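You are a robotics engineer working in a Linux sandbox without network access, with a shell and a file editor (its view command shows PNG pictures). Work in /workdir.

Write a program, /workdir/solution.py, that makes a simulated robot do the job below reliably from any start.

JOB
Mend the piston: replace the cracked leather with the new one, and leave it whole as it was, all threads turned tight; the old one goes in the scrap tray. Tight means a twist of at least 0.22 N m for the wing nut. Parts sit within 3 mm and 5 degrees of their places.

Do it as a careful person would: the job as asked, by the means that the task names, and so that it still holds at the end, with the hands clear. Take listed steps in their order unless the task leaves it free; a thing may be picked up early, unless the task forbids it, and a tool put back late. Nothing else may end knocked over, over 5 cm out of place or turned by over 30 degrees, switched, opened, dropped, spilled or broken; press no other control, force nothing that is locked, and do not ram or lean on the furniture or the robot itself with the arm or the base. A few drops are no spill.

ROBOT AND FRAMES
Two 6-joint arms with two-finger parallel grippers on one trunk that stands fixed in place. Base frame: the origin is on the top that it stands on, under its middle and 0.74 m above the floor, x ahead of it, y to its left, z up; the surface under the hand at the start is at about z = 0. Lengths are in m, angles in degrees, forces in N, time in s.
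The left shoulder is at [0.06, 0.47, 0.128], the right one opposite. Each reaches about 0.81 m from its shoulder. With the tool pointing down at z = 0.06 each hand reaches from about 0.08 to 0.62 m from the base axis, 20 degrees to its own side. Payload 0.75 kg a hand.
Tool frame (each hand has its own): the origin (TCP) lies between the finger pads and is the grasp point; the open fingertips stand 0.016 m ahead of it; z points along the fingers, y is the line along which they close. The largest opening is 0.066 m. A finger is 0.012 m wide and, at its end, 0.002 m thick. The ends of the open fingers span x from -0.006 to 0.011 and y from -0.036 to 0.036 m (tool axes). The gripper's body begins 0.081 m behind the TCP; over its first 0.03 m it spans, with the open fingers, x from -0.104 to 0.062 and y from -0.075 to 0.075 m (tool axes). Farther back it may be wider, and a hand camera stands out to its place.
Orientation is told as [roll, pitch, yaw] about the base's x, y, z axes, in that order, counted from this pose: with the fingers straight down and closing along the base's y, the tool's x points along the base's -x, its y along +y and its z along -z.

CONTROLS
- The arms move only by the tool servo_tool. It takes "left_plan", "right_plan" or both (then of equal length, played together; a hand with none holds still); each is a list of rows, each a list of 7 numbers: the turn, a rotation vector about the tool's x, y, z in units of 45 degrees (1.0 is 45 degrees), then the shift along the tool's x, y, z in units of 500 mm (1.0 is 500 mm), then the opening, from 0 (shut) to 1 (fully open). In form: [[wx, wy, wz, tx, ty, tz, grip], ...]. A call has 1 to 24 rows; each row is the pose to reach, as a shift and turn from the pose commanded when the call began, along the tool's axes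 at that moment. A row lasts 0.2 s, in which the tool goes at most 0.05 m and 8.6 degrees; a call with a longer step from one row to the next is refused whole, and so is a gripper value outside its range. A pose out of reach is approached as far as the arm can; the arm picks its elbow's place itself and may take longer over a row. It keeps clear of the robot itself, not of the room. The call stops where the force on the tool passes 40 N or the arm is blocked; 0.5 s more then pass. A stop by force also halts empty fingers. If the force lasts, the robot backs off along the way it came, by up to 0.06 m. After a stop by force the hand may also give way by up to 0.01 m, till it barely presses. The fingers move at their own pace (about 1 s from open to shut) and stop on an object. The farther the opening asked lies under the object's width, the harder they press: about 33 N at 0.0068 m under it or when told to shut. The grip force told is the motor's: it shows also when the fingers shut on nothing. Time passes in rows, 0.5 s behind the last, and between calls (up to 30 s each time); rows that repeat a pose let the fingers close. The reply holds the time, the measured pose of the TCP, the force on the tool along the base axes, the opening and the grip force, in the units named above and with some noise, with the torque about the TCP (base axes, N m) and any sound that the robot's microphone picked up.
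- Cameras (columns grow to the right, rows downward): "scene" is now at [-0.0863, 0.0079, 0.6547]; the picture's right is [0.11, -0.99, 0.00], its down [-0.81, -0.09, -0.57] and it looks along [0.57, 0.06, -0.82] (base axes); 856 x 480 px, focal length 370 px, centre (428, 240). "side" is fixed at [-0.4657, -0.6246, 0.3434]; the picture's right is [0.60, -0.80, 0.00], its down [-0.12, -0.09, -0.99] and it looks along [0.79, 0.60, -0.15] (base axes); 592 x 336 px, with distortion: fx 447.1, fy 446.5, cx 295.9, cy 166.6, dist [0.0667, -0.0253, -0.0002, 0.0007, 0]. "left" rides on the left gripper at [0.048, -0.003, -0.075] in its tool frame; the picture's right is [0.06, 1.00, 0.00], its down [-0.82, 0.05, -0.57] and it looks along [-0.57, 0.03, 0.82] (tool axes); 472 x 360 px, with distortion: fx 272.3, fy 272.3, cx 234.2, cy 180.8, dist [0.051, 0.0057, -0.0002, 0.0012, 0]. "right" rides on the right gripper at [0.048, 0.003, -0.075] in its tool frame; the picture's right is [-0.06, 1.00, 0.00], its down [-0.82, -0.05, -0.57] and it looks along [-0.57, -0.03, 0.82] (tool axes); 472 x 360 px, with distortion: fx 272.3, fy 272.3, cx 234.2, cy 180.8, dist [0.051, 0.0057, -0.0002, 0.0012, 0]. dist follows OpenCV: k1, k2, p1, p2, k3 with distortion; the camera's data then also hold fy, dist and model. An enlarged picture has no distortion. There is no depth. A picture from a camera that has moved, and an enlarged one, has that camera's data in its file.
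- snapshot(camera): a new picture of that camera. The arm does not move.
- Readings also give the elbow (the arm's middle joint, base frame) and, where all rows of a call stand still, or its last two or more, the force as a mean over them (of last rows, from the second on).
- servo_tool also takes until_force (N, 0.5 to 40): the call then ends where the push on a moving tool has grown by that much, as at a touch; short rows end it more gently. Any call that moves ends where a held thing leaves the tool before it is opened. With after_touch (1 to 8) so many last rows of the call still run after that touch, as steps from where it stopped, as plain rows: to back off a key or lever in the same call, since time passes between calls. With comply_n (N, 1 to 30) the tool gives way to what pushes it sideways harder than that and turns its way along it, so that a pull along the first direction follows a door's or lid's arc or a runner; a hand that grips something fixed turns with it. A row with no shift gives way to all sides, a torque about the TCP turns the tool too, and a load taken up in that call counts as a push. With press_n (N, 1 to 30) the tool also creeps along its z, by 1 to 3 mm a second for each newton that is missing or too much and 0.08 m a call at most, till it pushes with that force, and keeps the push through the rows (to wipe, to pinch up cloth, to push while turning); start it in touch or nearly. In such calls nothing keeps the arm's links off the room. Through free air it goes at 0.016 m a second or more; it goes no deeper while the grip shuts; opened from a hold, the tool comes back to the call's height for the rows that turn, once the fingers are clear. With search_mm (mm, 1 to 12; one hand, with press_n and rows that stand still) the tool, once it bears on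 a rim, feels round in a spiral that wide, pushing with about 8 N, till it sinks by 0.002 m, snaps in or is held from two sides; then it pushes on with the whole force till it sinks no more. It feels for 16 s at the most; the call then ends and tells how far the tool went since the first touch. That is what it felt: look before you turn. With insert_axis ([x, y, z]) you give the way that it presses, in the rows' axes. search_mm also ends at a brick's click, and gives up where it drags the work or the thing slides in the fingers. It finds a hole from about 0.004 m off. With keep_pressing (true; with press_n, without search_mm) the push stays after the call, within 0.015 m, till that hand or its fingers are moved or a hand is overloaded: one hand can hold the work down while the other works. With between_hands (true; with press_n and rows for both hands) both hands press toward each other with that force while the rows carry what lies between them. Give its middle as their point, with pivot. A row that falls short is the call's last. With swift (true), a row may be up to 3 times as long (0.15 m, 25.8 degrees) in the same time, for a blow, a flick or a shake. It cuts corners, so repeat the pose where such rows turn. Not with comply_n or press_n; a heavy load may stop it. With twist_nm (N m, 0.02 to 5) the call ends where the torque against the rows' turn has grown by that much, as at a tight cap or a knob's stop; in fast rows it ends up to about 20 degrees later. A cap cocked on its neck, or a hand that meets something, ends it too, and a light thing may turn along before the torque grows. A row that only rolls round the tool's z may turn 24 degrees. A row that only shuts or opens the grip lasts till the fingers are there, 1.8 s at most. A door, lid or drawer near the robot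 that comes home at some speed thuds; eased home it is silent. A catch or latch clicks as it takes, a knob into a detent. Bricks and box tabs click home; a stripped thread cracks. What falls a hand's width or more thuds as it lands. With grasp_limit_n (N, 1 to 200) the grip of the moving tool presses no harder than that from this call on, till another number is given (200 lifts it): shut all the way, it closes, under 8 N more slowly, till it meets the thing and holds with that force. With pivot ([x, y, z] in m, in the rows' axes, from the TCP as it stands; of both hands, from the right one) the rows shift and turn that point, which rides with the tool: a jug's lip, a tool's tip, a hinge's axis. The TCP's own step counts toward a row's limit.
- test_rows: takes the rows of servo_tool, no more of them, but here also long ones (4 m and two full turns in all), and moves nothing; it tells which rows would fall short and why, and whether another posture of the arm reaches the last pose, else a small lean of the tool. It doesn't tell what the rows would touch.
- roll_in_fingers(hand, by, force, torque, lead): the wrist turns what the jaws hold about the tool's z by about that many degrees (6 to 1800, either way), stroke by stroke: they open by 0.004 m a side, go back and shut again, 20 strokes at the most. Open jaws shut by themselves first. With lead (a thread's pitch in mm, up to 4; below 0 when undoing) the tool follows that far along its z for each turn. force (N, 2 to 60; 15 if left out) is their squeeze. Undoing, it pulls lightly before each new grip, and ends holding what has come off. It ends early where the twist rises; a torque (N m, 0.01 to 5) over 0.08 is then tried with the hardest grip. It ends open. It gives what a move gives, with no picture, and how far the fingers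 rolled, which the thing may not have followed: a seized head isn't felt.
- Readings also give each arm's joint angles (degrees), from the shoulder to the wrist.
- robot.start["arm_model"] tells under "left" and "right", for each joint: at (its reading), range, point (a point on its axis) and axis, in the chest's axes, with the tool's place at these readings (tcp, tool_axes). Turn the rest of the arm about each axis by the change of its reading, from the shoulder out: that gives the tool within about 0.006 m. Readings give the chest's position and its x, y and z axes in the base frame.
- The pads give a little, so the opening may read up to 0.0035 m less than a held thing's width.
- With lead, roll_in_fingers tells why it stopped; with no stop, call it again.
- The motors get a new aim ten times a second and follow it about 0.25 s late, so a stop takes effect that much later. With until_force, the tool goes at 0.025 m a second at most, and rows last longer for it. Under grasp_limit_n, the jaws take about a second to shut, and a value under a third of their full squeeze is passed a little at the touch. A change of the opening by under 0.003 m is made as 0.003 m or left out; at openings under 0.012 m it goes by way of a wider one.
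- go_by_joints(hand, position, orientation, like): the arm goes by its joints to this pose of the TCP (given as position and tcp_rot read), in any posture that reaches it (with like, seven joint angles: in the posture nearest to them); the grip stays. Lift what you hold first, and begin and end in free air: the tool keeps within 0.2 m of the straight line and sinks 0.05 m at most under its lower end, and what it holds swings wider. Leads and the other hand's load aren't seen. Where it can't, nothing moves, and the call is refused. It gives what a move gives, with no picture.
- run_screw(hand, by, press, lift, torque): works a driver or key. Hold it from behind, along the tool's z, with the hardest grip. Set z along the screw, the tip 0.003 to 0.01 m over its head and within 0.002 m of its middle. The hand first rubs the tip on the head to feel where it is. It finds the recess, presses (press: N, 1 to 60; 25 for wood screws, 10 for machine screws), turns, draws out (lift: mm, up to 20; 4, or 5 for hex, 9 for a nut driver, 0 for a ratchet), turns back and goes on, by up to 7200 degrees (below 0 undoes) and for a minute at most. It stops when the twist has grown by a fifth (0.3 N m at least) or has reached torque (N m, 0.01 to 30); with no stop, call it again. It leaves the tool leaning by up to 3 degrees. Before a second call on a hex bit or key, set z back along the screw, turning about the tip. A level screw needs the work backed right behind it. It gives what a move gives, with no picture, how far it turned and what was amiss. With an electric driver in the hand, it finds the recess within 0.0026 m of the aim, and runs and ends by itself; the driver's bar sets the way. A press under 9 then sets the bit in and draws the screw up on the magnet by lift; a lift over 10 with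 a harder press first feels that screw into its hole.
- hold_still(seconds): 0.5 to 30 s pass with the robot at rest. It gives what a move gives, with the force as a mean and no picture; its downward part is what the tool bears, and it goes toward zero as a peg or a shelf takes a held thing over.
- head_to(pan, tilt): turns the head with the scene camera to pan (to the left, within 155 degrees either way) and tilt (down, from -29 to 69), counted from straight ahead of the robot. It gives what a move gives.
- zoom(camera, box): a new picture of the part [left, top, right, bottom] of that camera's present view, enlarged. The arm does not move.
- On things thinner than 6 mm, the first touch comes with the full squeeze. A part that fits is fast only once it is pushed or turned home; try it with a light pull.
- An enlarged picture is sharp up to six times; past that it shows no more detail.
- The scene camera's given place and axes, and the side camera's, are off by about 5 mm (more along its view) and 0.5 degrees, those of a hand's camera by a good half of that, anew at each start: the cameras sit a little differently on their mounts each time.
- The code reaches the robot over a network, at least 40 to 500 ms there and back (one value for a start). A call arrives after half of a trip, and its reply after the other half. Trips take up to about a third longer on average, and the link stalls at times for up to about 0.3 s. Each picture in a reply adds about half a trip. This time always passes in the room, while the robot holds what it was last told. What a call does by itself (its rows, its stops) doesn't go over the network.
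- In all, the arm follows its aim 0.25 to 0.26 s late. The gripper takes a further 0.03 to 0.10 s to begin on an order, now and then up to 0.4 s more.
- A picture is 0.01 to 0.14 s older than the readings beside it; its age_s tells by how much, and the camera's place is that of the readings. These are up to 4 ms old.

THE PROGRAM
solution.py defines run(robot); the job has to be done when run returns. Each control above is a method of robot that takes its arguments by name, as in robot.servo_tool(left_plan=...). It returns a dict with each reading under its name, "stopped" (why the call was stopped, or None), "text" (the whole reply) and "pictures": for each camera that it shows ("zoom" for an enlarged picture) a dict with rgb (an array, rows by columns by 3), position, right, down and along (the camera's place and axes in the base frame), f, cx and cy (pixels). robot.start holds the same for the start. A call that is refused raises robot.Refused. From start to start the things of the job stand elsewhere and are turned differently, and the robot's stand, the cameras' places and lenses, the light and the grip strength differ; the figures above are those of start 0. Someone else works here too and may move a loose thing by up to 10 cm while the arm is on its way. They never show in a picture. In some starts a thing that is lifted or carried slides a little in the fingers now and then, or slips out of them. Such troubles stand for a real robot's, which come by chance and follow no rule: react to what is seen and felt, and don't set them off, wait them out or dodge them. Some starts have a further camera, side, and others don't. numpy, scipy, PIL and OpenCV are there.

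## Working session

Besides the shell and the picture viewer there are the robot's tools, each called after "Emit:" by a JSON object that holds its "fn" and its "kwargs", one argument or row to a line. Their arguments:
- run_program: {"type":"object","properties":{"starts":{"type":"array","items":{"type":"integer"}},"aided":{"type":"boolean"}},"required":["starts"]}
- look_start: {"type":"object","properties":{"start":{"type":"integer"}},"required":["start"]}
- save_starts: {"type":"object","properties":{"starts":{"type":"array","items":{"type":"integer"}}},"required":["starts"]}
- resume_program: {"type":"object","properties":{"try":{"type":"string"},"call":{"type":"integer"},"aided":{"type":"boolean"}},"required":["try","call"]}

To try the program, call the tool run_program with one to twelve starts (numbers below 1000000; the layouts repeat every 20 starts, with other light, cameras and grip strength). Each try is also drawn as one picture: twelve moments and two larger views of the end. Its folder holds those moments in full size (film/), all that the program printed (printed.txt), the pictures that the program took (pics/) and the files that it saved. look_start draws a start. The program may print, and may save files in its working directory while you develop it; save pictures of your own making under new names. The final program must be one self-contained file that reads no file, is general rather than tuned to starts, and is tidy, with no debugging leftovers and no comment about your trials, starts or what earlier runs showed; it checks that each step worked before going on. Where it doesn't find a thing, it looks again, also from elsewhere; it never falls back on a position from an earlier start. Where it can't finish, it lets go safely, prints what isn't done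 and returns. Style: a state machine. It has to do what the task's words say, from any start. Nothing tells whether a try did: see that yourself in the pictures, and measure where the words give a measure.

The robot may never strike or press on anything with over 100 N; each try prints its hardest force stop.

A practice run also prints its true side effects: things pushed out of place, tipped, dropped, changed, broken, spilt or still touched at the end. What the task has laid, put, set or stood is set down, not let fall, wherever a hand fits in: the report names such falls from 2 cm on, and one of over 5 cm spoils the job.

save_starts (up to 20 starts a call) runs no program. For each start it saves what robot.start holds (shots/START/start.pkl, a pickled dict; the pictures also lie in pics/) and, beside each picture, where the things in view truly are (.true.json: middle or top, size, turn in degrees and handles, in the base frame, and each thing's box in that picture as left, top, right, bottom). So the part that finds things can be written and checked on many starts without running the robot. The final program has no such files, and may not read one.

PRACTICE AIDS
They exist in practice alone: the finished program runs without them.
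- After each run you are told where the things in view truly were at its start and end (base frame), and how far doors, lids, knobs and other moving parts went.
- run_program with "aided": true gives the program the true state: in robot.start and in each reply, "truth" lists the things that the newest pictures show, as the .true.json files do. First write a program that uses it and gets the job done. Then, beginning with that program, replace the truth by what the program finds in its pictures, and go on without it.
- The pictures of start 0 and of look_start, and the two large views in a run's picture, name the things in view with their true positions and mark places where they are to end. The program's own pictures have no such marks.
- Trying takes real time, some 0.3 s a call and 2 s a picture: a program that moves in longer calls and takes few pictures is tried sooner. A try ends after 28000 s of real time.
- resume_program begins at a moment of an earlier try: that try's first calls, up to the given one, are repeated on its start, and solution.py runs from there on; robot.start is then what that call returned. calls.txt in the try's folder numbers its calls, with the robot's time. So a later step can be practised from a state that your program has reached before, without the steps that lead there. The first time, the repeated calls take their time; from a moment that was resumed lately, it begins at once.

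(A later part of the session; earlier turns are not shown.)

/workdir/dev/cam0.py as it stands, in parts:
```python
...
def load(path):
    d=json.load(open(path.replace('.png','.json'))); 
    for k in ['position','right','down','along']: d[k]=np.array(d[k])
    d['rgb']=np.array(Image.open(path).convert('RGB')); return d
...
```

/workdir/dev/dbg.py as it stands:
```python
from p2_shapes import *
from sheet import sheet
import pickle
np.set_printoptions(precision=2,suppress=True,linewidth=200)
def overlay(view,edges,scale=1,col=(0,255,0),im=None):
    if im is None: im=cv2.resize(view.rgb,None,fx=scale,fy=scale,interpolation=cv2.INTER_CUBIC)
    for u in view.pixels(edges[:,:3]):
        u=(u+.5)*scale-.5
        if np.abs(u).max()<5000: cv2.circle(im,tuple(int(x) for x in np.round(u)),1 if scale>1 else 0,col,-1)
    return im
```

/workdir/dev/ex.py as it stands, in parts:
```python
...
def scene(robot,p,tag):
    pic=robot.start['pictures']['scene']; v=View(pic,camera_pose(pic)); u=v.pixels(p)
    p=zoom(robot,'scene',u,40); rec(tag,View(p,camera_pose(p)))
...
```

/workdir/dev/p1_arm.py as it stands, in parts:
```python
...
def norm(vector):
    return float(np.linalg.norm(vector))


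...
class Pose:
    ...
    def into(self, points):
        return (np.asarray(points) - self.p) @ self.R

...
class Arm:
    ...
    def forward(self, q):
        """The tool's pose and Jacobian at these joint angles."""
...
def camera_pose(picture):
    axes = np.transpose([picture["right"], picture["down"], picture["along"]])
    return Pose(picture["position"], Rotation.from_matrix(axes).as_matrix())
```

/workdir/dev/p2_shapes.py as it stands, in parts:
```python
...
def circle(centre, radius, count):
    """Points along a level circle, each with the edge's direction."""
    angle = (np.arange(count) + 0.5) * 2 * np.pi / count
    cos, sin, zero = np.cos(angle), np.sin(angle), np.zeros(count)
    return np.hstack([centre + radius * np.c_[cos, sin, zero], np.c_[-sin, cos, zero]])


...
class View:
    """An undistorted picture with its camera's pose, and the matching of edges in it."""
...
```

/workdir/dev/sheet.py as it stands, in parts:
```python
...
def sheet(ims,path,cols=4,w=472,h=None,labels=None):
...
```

```bash
cd /workdir/dev; cat > an9.py <<'E'
from ex import *
import json,glob
ims=[]
for n in range(20):
    s=pickle.load(open(f'../shots/{n}/start.pkl','rb')); ims.append(s['pictures']['scene']['rgb'][60:480,110:746])
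    T={t['name']:t for t in json.load(open(glob.glob(f'../shots/{n}/pics/*scene.true.json')[0])) if 'centre' in t} if 0 else None
    f=glob.glob(f'../shots/{n}/pics/*scene*.true.json')[0]; J=json.load(open(f)); J=J if isinstance(J,list) else J.get('things',J)
    T={t['name']:t for t in J if 'centre' in t}
    g=lambda k:np.array(T[k]['centre'][:2]) if k in T else np.full(2,np.nan)
    L,Rr=np.array([.06,.47]),np.array([.06,-.47]); P=g('wing nut')
    print(n,'P',P,'dR %.2f'%norm(P-Rr),'tray',g('scrap tray'),'dL %.2f dR %.2f'%(norm(g('scrap tray')-L),norm(g('scrap tray')-Rr)),'new',g('new leather'),'dL %.2f'%norm(g('new leather')-L),'leaf',g('piston leaflet'),T['piston leaflet']['yaw'],s['head pan, tilt'])
print(T['piston leaflet'],T['scrap tray'])
sheet(ims,'../pics/a.png',cols=4,w=480,labels=range(20))
E
python3 an9.py
```

```text
0 P [0.27 0.05] dR 0.56 tray [ 0.26 -0.11] dL 0.61 dR 0.41 new [0.26 0.28] dL 0.28 leaf [ 0.57 -0.02] -99.0 [6.1, 55.0]
1 P [0.32 0.05] dR 0.58 tray [ 0.46 -0.23] dL 0.80 dR 0.47 new [0.37 0.17] dL 0.43 leaf [0.65 0.12] -106.0 [-16.6, 44.8]
2 P [0.32 0.1 ] dR 0.63 tray [ 0.38 -0.1 ] dL 0.65 dR 0.49 new [0.22 0.23] dL 0.29 leaf [0.65 0.  ] -76.0 [-15.5, 60.9]
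3 P [0.32 0.05] dR 0.58 tray [ 0.26 -0.16] dL 0.67 dR 0.37 new [0.3  0.22] dL 0.35 leaf [0.53 0.11] -86.0 [7.1, 58.5]
4 P [0.27 0.  ] dR 0.51 tray [ 0.29 -0.21] dL 0.72 dR 0.35 new [0.22 0.24] dL 0.28 leaf [ 0.6  -0.01] -87.0 [-8.5, 60.3]
5 P [0.32 0.  ] dR 0.54 tray [ 0.42 -0.26] dL 0.82 dR 0.41 new [0.41 0.06] dL 0.53 leaf [0.63 0.12] -100.0 [2.0, 47.6]
6 P [0.17 0.15] dR 0.63 tray [nan nan] dL nan dR nan new [0.12 0.31] dL 0.17 leaf [0.44 0.21] -87.0 [-1.1, 68.8]
7 P [0.22 0.  ] dR 0.50 tray [ 0.23 -0.16] dL 0.66 dR 0.35 new [0.2 0.2] dL 0.31 leaf [0.49 0.08] -82.0 [6.8, 54.9]Traceback (most recent call last):
  File "/workdir/dev/an9.py", line 11, in <module>
    print(n,'P',P,'dR %.2f'%norm(P-Rr),'tray',g('scrap tray'),'dL %.2f dR %.2f'%(norm(g('scrap tray')-L),norm(g('scrap tray')-Rr)),'new',g('new leather'),'dL %.2f'%norm(g('new leather')-L),'leaf',g('piston leaflet'),T['piston leaflet']['yaw'],s['head pan, tilt'])
                                                                                                                                                                                                                        ~^^^^^^^^^^^^^^^^^^
KeyError: 'piston leaflet'
```

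View /workdir/pics/a.png

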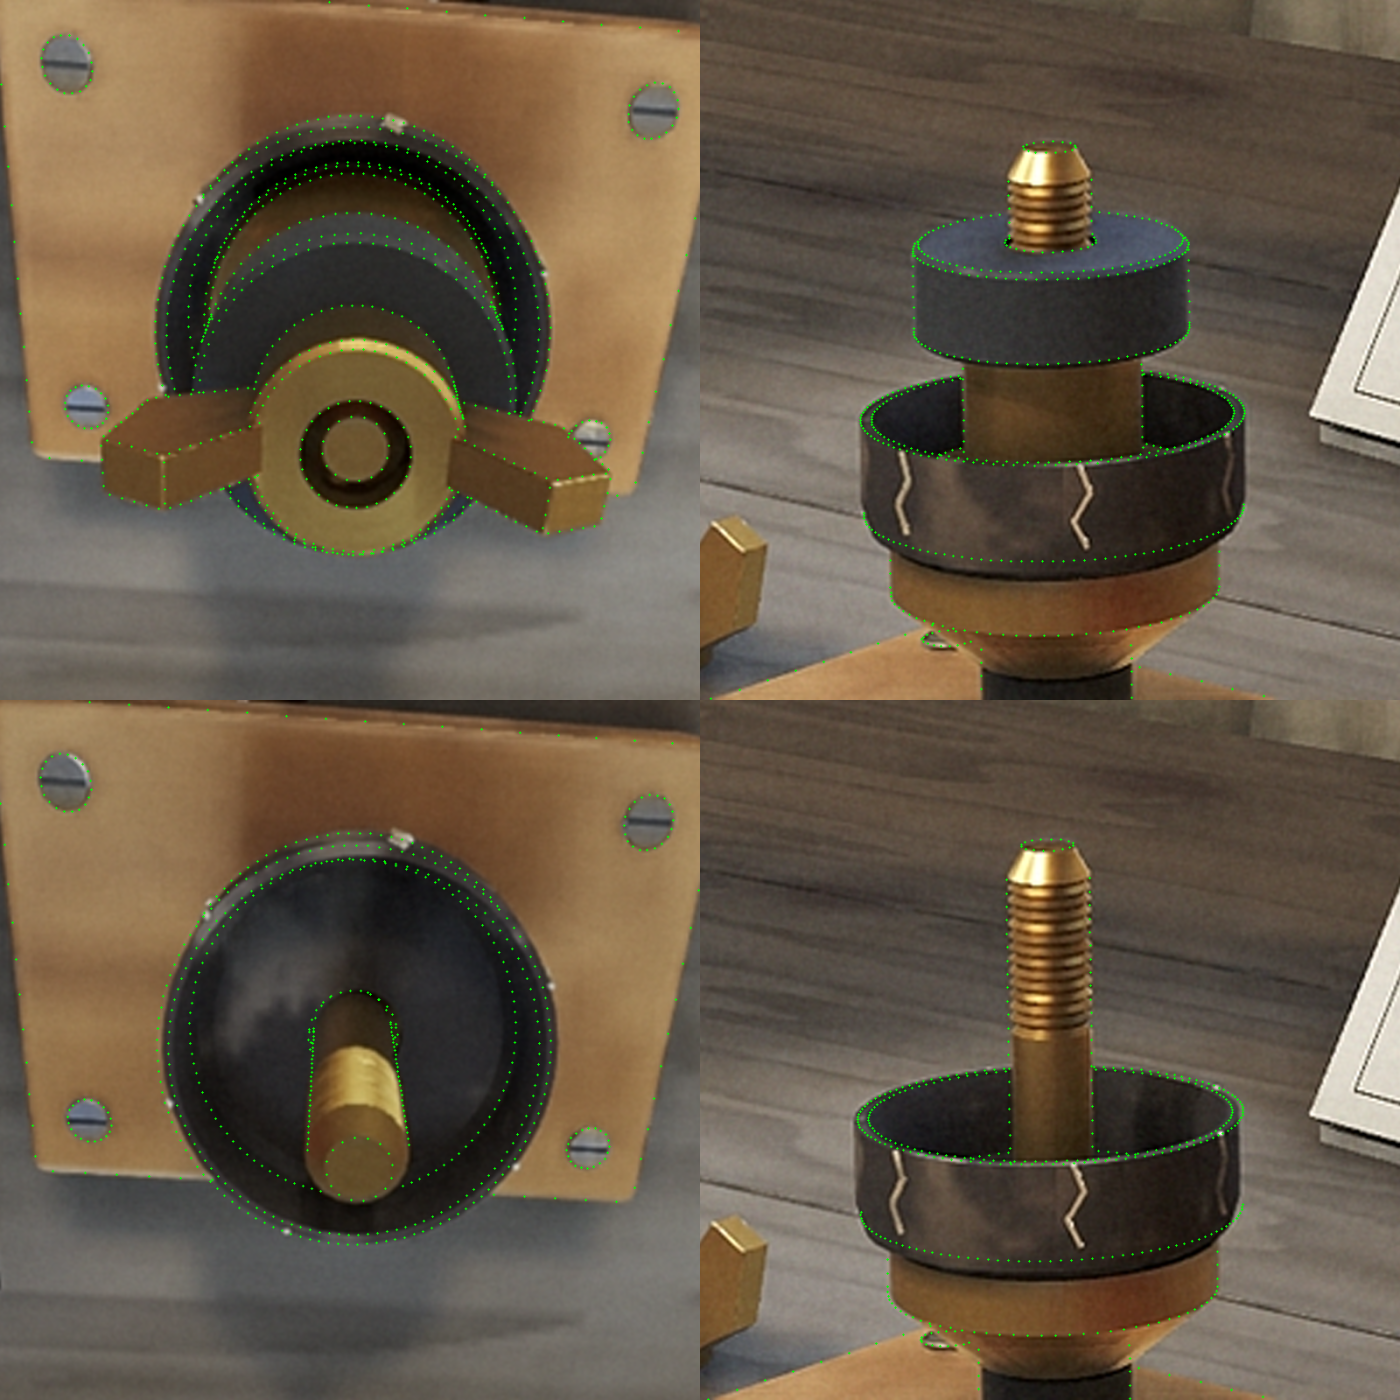

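```bash
cd /workdir/dev; cat > layouts.py <<'E'
import json,glob,pickle,numpy as np
def layout(n):
    T={}
    for f in sorted(glob.glob(f'/workdir/shots/{n}/pics/*.true.json')):
        J=json.load(open(f)); J=J if isinstance(J,list) else J.get('things',J)
        T.update({t['name']:t for t in J if 'centre' in t})
    return T
def start(n): return pickle.load(open(f'/workdir/shots/{n}/start.pkl','rb'))
E
cat > an9.py <<'E'
from ex import *
from layouts import *
ims=[]
for n in range(20):
    s=start(n); ims.append(s['pictures']['scene']['rgb'][:,60:796]); T=layout(n)
    g=lambda k:np.array(T[k]['centre'][:2]) if k in T else np.full(2,np.nan)
    L,Rr=np.array([.06,.47]),np.array([.06,-.47]); P=g('wing nut')
    if n>5: print(n,'P',P,'dR %.2f'%norm(P-Rr),'tray',g('scrap tray'),'dL %.2f dR %.2f'%(norm(g('scrap tray')-L),norm(g('scrap tray')-Rr)),'new',g('new leather'),'dL %.2f'%norm(g('new leather')-L),'leaf',g('piston leaflet'),T.get('piston leaflet',{}).get('yaw'))
print(T['piston leaflet'],T['scrap tray'])
sheet(ims,'../pics/a.png',cols=4,w=480,labels=range(20))
E
python3 an9.py
```

```text
6 P [0.17 0.15] dR 0.63 tray [nan nan] dL nan dR nan new [0.12 0.31] dL 0.17 leaf [0.44 0.21] -87.0
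7 P [0.22 0.  ] dR 0.50 tray [ 0.23 -0.16] dL 0.66 dR 0.35 new [0.2 0.2] dL 0.31 leaf [0.49 0.08] -82.0
8 P [0.27 0.15] dR 0.65 tray [nan nan] dL nan dR nan new [0.24 0.33] dL 0.23 leaf [nan nan] None
9 P [0.27 0.  ] dR 0.51 tray [ 0.34 -0.28] dL 0.80 dR 0.34 new [0.38 0.03] dL 0.55 leaf [0.57 0.11] -79.0
10 P [0.27 0.1 ] dR 0.61 tray [ 0.24 -0.2 ] dL 0.69 dR 0.32 new [0.24 0.22] dL 0.31 leaf [0.55 0.14] -80.0
11 P [0.32 0.05] dR 0.58 tray [ 0.27 -0.15] dL 0.66 dR 0.38 new [0.44 0.25] dL 0.44 leaf [ 0.64 -0.03] -76.0
12 P [0.22 0.15] dR 0.64 tray [nan nan] dL nan dR nan new [0.26 0.04] dL 0.47 leaf [0.48 0.23] -85.0
13 P [0.32 0.05] dR 0.58 tray [ 0.28 -0.27] dL 0.77 dR 0.30 new [ 0.38 -0.06] dL 0.62 leaf [0.66 0.16] -80.0
14 P [0.27 0.  ] dR 0.51 tray [ 0.22 -0.24] dL 0.73 dR 0.28 new [0.13 0.01] dL 0.47 leaf [ 0.6  -0.09] -72.0
15 P [0.32 0.15] dR 0.67 tray [nan nan] dL nan dR nan new [0.23 0.26] dL 0.27 leaf [0.56 0.27] -95.0
16 P [0.22 0.05] dR 0.54 tray [ 0.18 -0.27] dL 0.75 dR 0.24 new [0.15 0.23] dL 0.26 leaf [0.55 0.13] -74.0
17 P [0.27 0.  ] dR 0.51 tray [ 0.23 -0.21] dL 0.71 dR 0.31 new [0.12 0.09] dL 0.39 leaf [ 0.59 -0.02] -106.0
18 P [0.27 0.  ] dR 0.51 tray [ 0.22 -0.2 ] dL 0.69 dR 0.31 new [0.14 0.02] dL 0.46 leaf [0.6  0.04] -106.0
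19 P [0.32 0.05] dR 0.58 tray [ 0.33 -0.23] dL 0.75 dR 0.36 new [0.38 0.23] dL 0.40 leaf [ 0.63 -0.06] -102.0
{'name': 'piston leaflet', 'centre': [0.63, -0.063, 0.133], 'size': [0.42, 0.193, 0.265], 'yaw': -102.0, 'tilt': 0, 'foot_top_z': [0.0, 0.265], 'box': [334, 101, 527, 257]} {'name': 'scrap tray', 'centre': [0.327, -0.23, 0.013], 'size': [0.14, 0.11, 0.025], 'yaw': -68.0, 'tilt': 0, 'foot_top_z': [0.0, 0.025], 'box': [361, 253, 456, 312]}
```

View /workdir/pics/a.png

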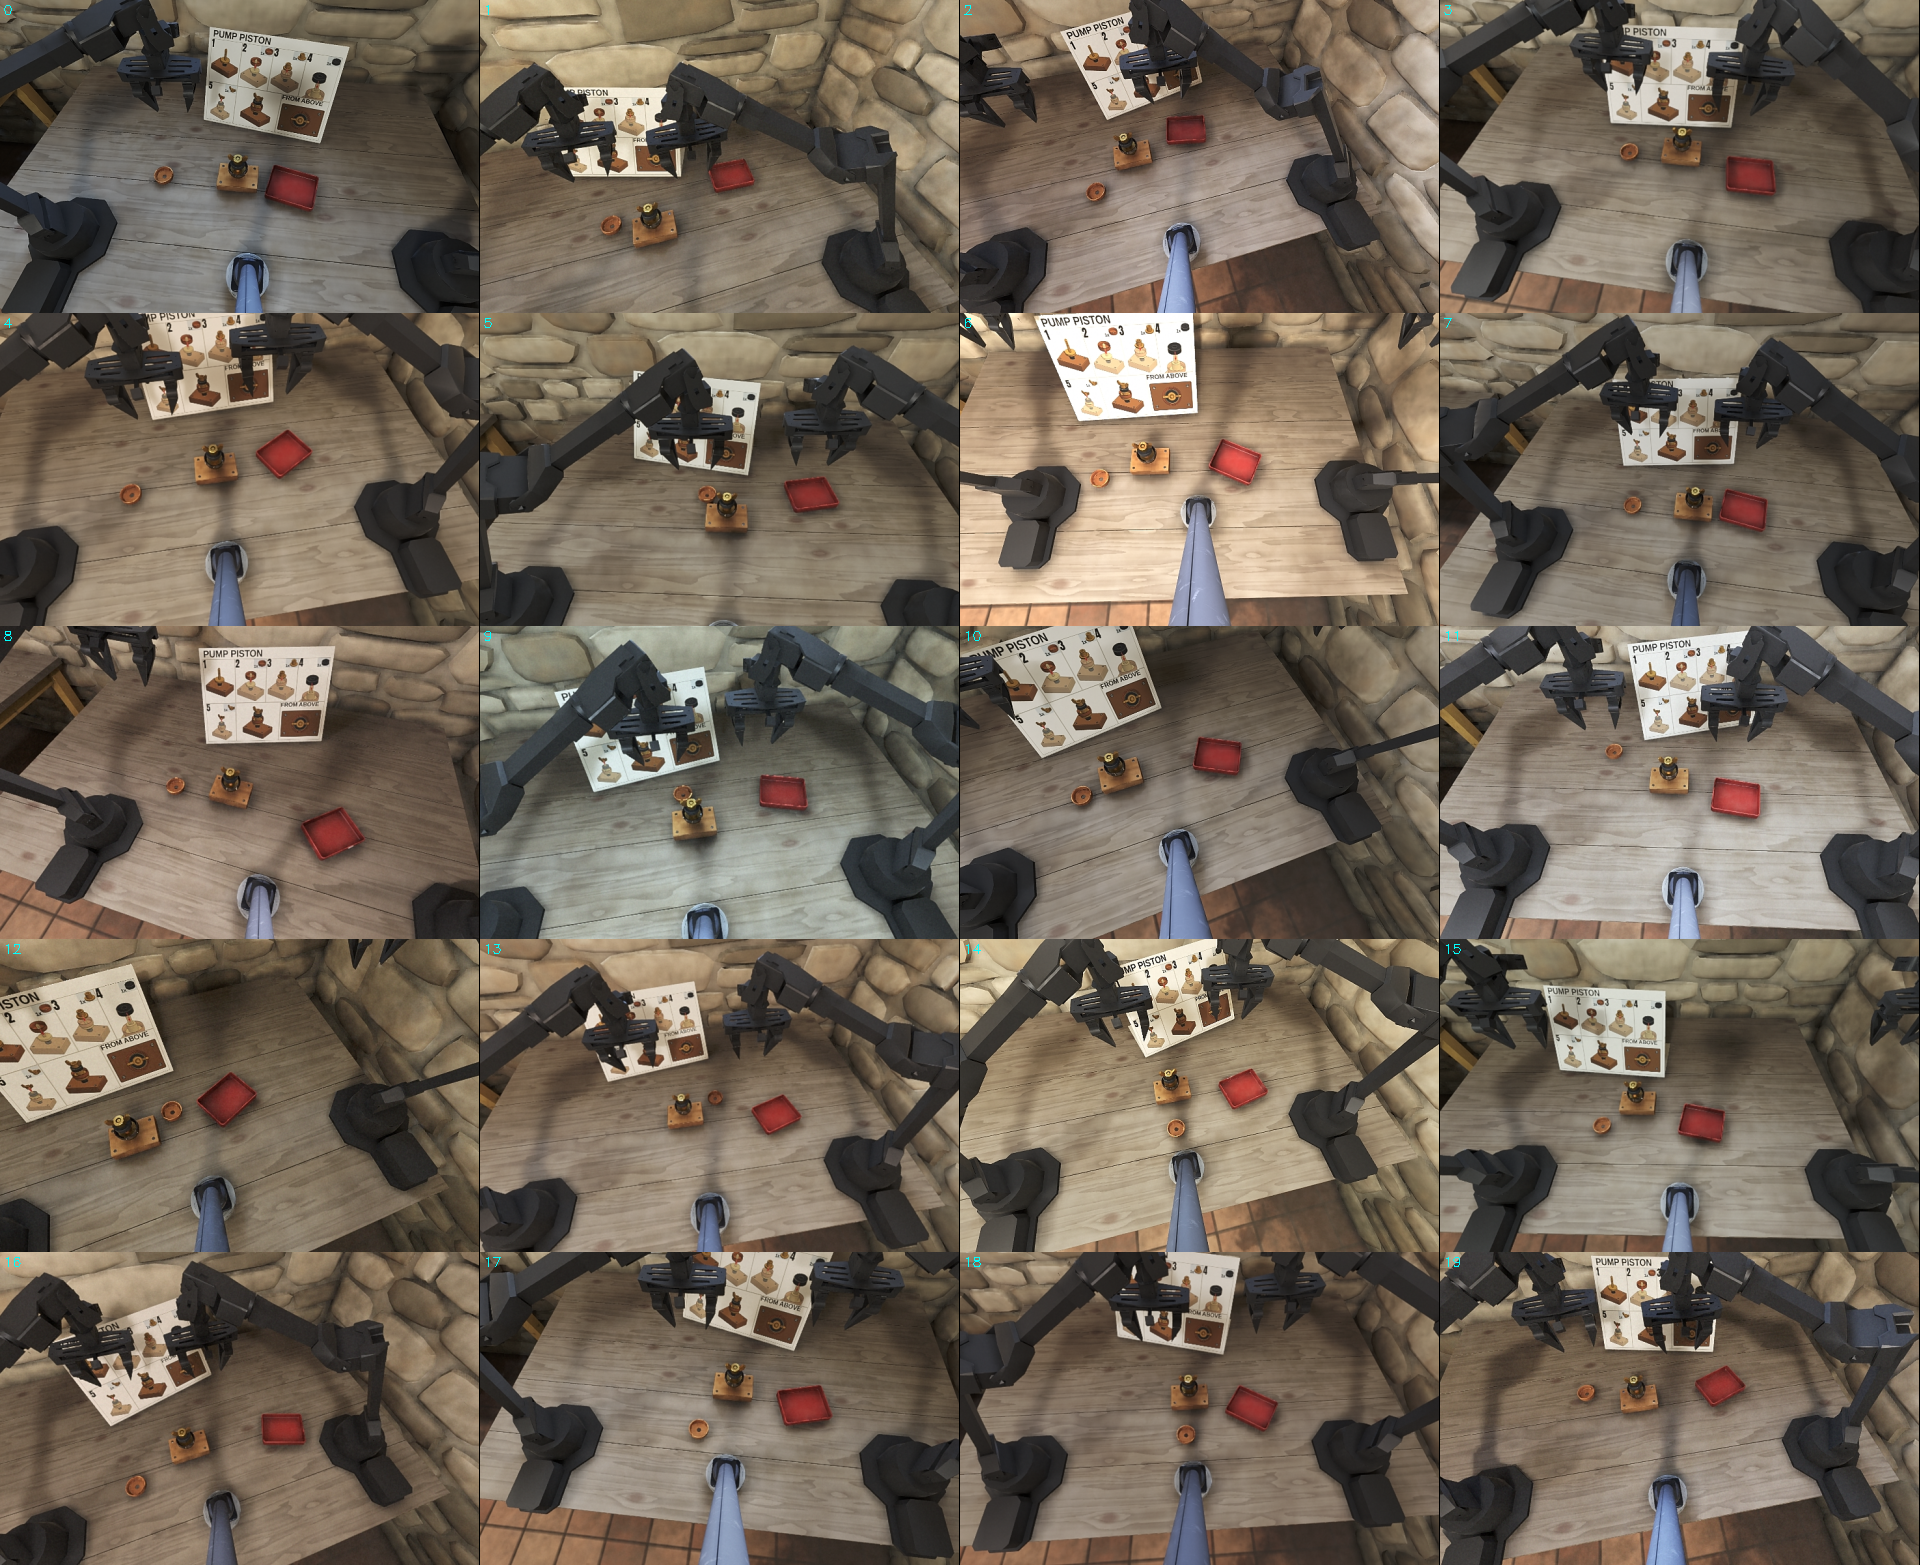

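```bash
cd /workdir; tail -4 runs/011_start0/calls.txt; cat > solution.py <<'E'
import numpy as np
def run(robot):
    def go(deg,grip=0,n=1):
        rows=[[0,0,-deg*(i+1)/n/45,0,0,0,grip] for i in range(n)]
        r=robot.servo_tool(left_plan=rows+[rows[-1]]*3)
        extra=[l for l in r['text'].split('\n') if not l.startswith(('left','right','chest','head','time'))]
        return r,'%.1f:%.2f%s'%(r['left_joint angles'][6],r['left_ft_torque'][2],extra or '')
    def nut():
        return [t['yaw'] for t in robot.snapshot(camera='scene')['truth'] if t['name']=='wing nut' and 'centre' in t]
    print('free',[go(d,1)[1] for d in (3,3,3,-3,-3,-3,0,0,0)])
    robot.servo_tool(left_plan=[[0,0,0,0,0,0,0]])
    print('undo',[go(1.5)[1] for i in range(18)],nut())
    print('redo',[go(-3)[1] for i in range(12)],nut())
    for k in range(6):
        o=[go(-4) for i in range(5)]; print([x[1] for x in o],o[-1][0]['left_finger_gap'],nut())
E
```

```text
166 260.5 s snapshot
167 261.8 s servo_tool
168 261.9 s snapshot
169 263.9 s servo_tool
```

Emit:
{"fn": "resume_program", "kwargs": {
  "try": "runs/011_start0",
  "call": 167,
  "aided": true
}}

```text
start 0: the program ran to its end; ended at 363 s after 78 calls; force stops 0; side effects: piston nut is still touched; picture: runs/012_start0/film.png
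truly, at the start (base frame, m): new leather middle [0.258, 0.278, 0.009], turned 70.0 degrees; brass spreader middle [0.27, 0.05, 0.079], turned -90.0 degrees; iron valve weight middle [0.27, 0.05, 0.099], turned -90.0 degrees; wing nut middle [0.27, 0.05, 0.12], turned -90.0 degrees; cracked leather middle [0.27, 0.05, 0.071], turned -90.0 degrees; scrap tray top [0.255, -0.112, 0.004], turned -103.0 degrees; piston leaflet middle [0.566, -0.022, 0.133], turned -99.0 degrees; scrap tray middle [0.255, -0.112, 0.013], turned -103.0 degrees
truly, at the end (base frame, m): new leather middle [0.258, 0.278, 0.009], turned 70.0 degrees; brass spreader middle [0.27, 0.05, 0.079], turned -90.0 degrees; iron valve weight middle [0.27, 0.05, 0.099], turned -91.0 degrees; wing nut middle [0.27, 0.05, 0.12], turned 40.0 degrees; cracked leather middle [0.27, 0.05, 0.071], turned -90.0 degrees; scrap tray top [0.255, -0.112, 0.004], turned -103.0 degrees; scrap tray middle [0.255, -0.112, 0.013], turned -103.0 degrees; piston leaflet middle [0.566, -0.022, 0.133], turned -99.0 degrees
free ['-55.2:-0.06', '-51.9:-0.03', '-48.8:-0.01', '-51.4:0.02', '-54.7:0.02', '-57.5:0.03', '-57.5:0.00', '-57.5:0.02', '-57.5:0.02']
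undo ['-56.5:-0.02', '-54.9:0.03', '-53.5:-0.09', '-52.6:-0.16', '-51.1:-0.15', '-49.8:-0.24', '-48.8:-0.31', '-47.2:-0.28', '-45.9:-0.30', '-43.7:-0.22', '-42.6:-0.24', '-40.7:-0.20', '-39.1:-0.15', '-37.5:-0.15', '-36.2:-0.18', '-34.4:-0.09', '-32.7:-0.08', '-31.5:-0.11'] [87.0]
redo ['-33.6:0.09', '-36.2:0.14', '-38.9:0.15', '-42.1:0.18', '-44.8:0.23', '-47.9:0.22', '-50.6:0.30', '-53.3:0.33', '-56.2:0.43', '-59.0:0.39', '-62.4:0.35', '-65.3:0.32'] [69.0]
['-70.5:0.12', '-74.5:0.05', '-78.2:0.07', '-81.2:0.39', '-84.5:0.60'] 0.0226 [66.0]
['-87.7:0.78', '-91.3:0.89', '-94.5:1.07', '-100.7:0.60', '-104.2:0.70'] 0.0234 [56.0]
['-107.2:0.90', '-109.7:1.39', '-112.6:1.54', '-116.2:1.69', '-119.5:1.90'] 0.025 [47.0]
["-120.5:0.34['stops so far: 1', 'stopped in row 3 (left hand): the arm was blocked; the commanded pose is now the measured one']", "-121.0:1.17['stops so far: 1']", "-120.9:0.24['stops so far: 2', 'stopped in row 4 (left hand): the arm was blocked; the commanded pose is now the measured one']", "-121.4:1.08['stops so far: 2']", "-122.7:1.91['stops so far: 2']"] 0.024 [44.0]
["-123.1:0.13['stops so far: 3', 'stopped in row 3 (left hand): the arm was blocked; the commanded pose is now the measured one']", "-123.6:1.03['stops so far: 3']", "-124.8:1.79['stops so far: 3']", "-124.5:0.23['stops so far: 4', 'stopped in row 3 (left hand): the arm was blocked; the commanded pose is now the measured one']", "-124.9:1.10['stops so far: 4']"] 0.0238 [41.0]
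["-126.0:1.92['stops so far: 4']", "-125.8:0.24['stops so far: 5', 'stopped in row 3 (left hand): the arm was blocked; the commanded pose is now the measured one']", "-126.2:1.10['stops so far: 5']", "-127.1:1.80['stops so far: 5']", "-126.9:0.28['stops so far: 6', 'stopped in row 3 (left hand): the arm was blocked; the commanded pose is now the measured one']"] 0.0238 [40.0]
```

```bash
cd /workdir/dev; cat > an10.py <<'E'
from ex import *
from layouts import *
class Rb: pass
for n in (0,6):
    r=Rb(); r.start=start(n)
    for sd in ('left','right'):
        A=Arm(r,sd); print(A.home.into(A.points[3:]).round(4).tolist(),A.points[:2].round(3).tolist(),A.limits.T/DEG if n==0 and sd=='left' else '')
    print(r.start['pictures']['scene']['position'])
for e in (12,16,20,27,35):
    q=A.q.copy(); q[2]=e*DEG; print(e,norm(A.forward(q)[0].out([0,0,A.home.into(A.points[4])[2]])-A.shoulder))
ims=[]
for n in (0,14):
    s=start(n); 
    if 'side' in s['pictures']:
        p=s['pictures']['side']; v=View(p,camera_pose(p)); e=np.vstack([circle([30,0,0],50,40),circle([20,0,100],30,30),circle([20,0,200],30,30),circle([60,-470,170],70,40),circle([60,-470,20],105,40)])*MM; ims.append(overlay(v,e,2))
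s=start(6); p=s['pictures']['scene']; v=View(p,camera_pose(p)); e=np.vstack([circle([30,0,0],50,40),circle([60,470,20],105,60),circle([60,470,150],60,60),circle([60,-470,20],105,60),circle([60,-470,150],60,60)])*MM; ims.append(overlay(v,e,2))
sheet(ims,'../pics/a.png',cols=2,w=800)
E
python3 an10.py
```

```text
[[0.064, 0.0741, -0.1797], [-0.0001, -0.0, -0.1997], [-0.0001, -0.0, -0.095]] [[0.06, 0.47, 0.08], [0.06, 0.47, 0.128]] [[-175. -104.    2. -175. -105. -175.]
 [ 175.   70.  178.  175.  126.  175.]]
[[0.0946, 0.0003, -0.1674], [-0.0001, 0.0, -0.1998], [-0.0, 0.0001, -0.095]] [[0.06, -0.47, 0.08], [0.06, -0.47, 0.128]] 
[-0.09  0.01  0.65]
[[0.0983, 0.0004, -0.1817], [-0.0001, -0.0, -0.1997], [-0.0, 0.0, -0.095]] [[0.06, 0.47, 0.08], [0.06, 0.47, 0.128]] 
[[0.0945, -0.0004, -0.1674], [-0.0001, -0.0, -0.1998], [0.0, 0.0, -0.095]] [[0.06, -0.47, 0.08], [0.06, -0.47, 0.128]] 
[-0.1  -0.    0.64]
12 0.6058173143072314
16 0.605308446102864
20 0.6040621717747405
27 0.6001118823997819
35 0.5928575589041027
```

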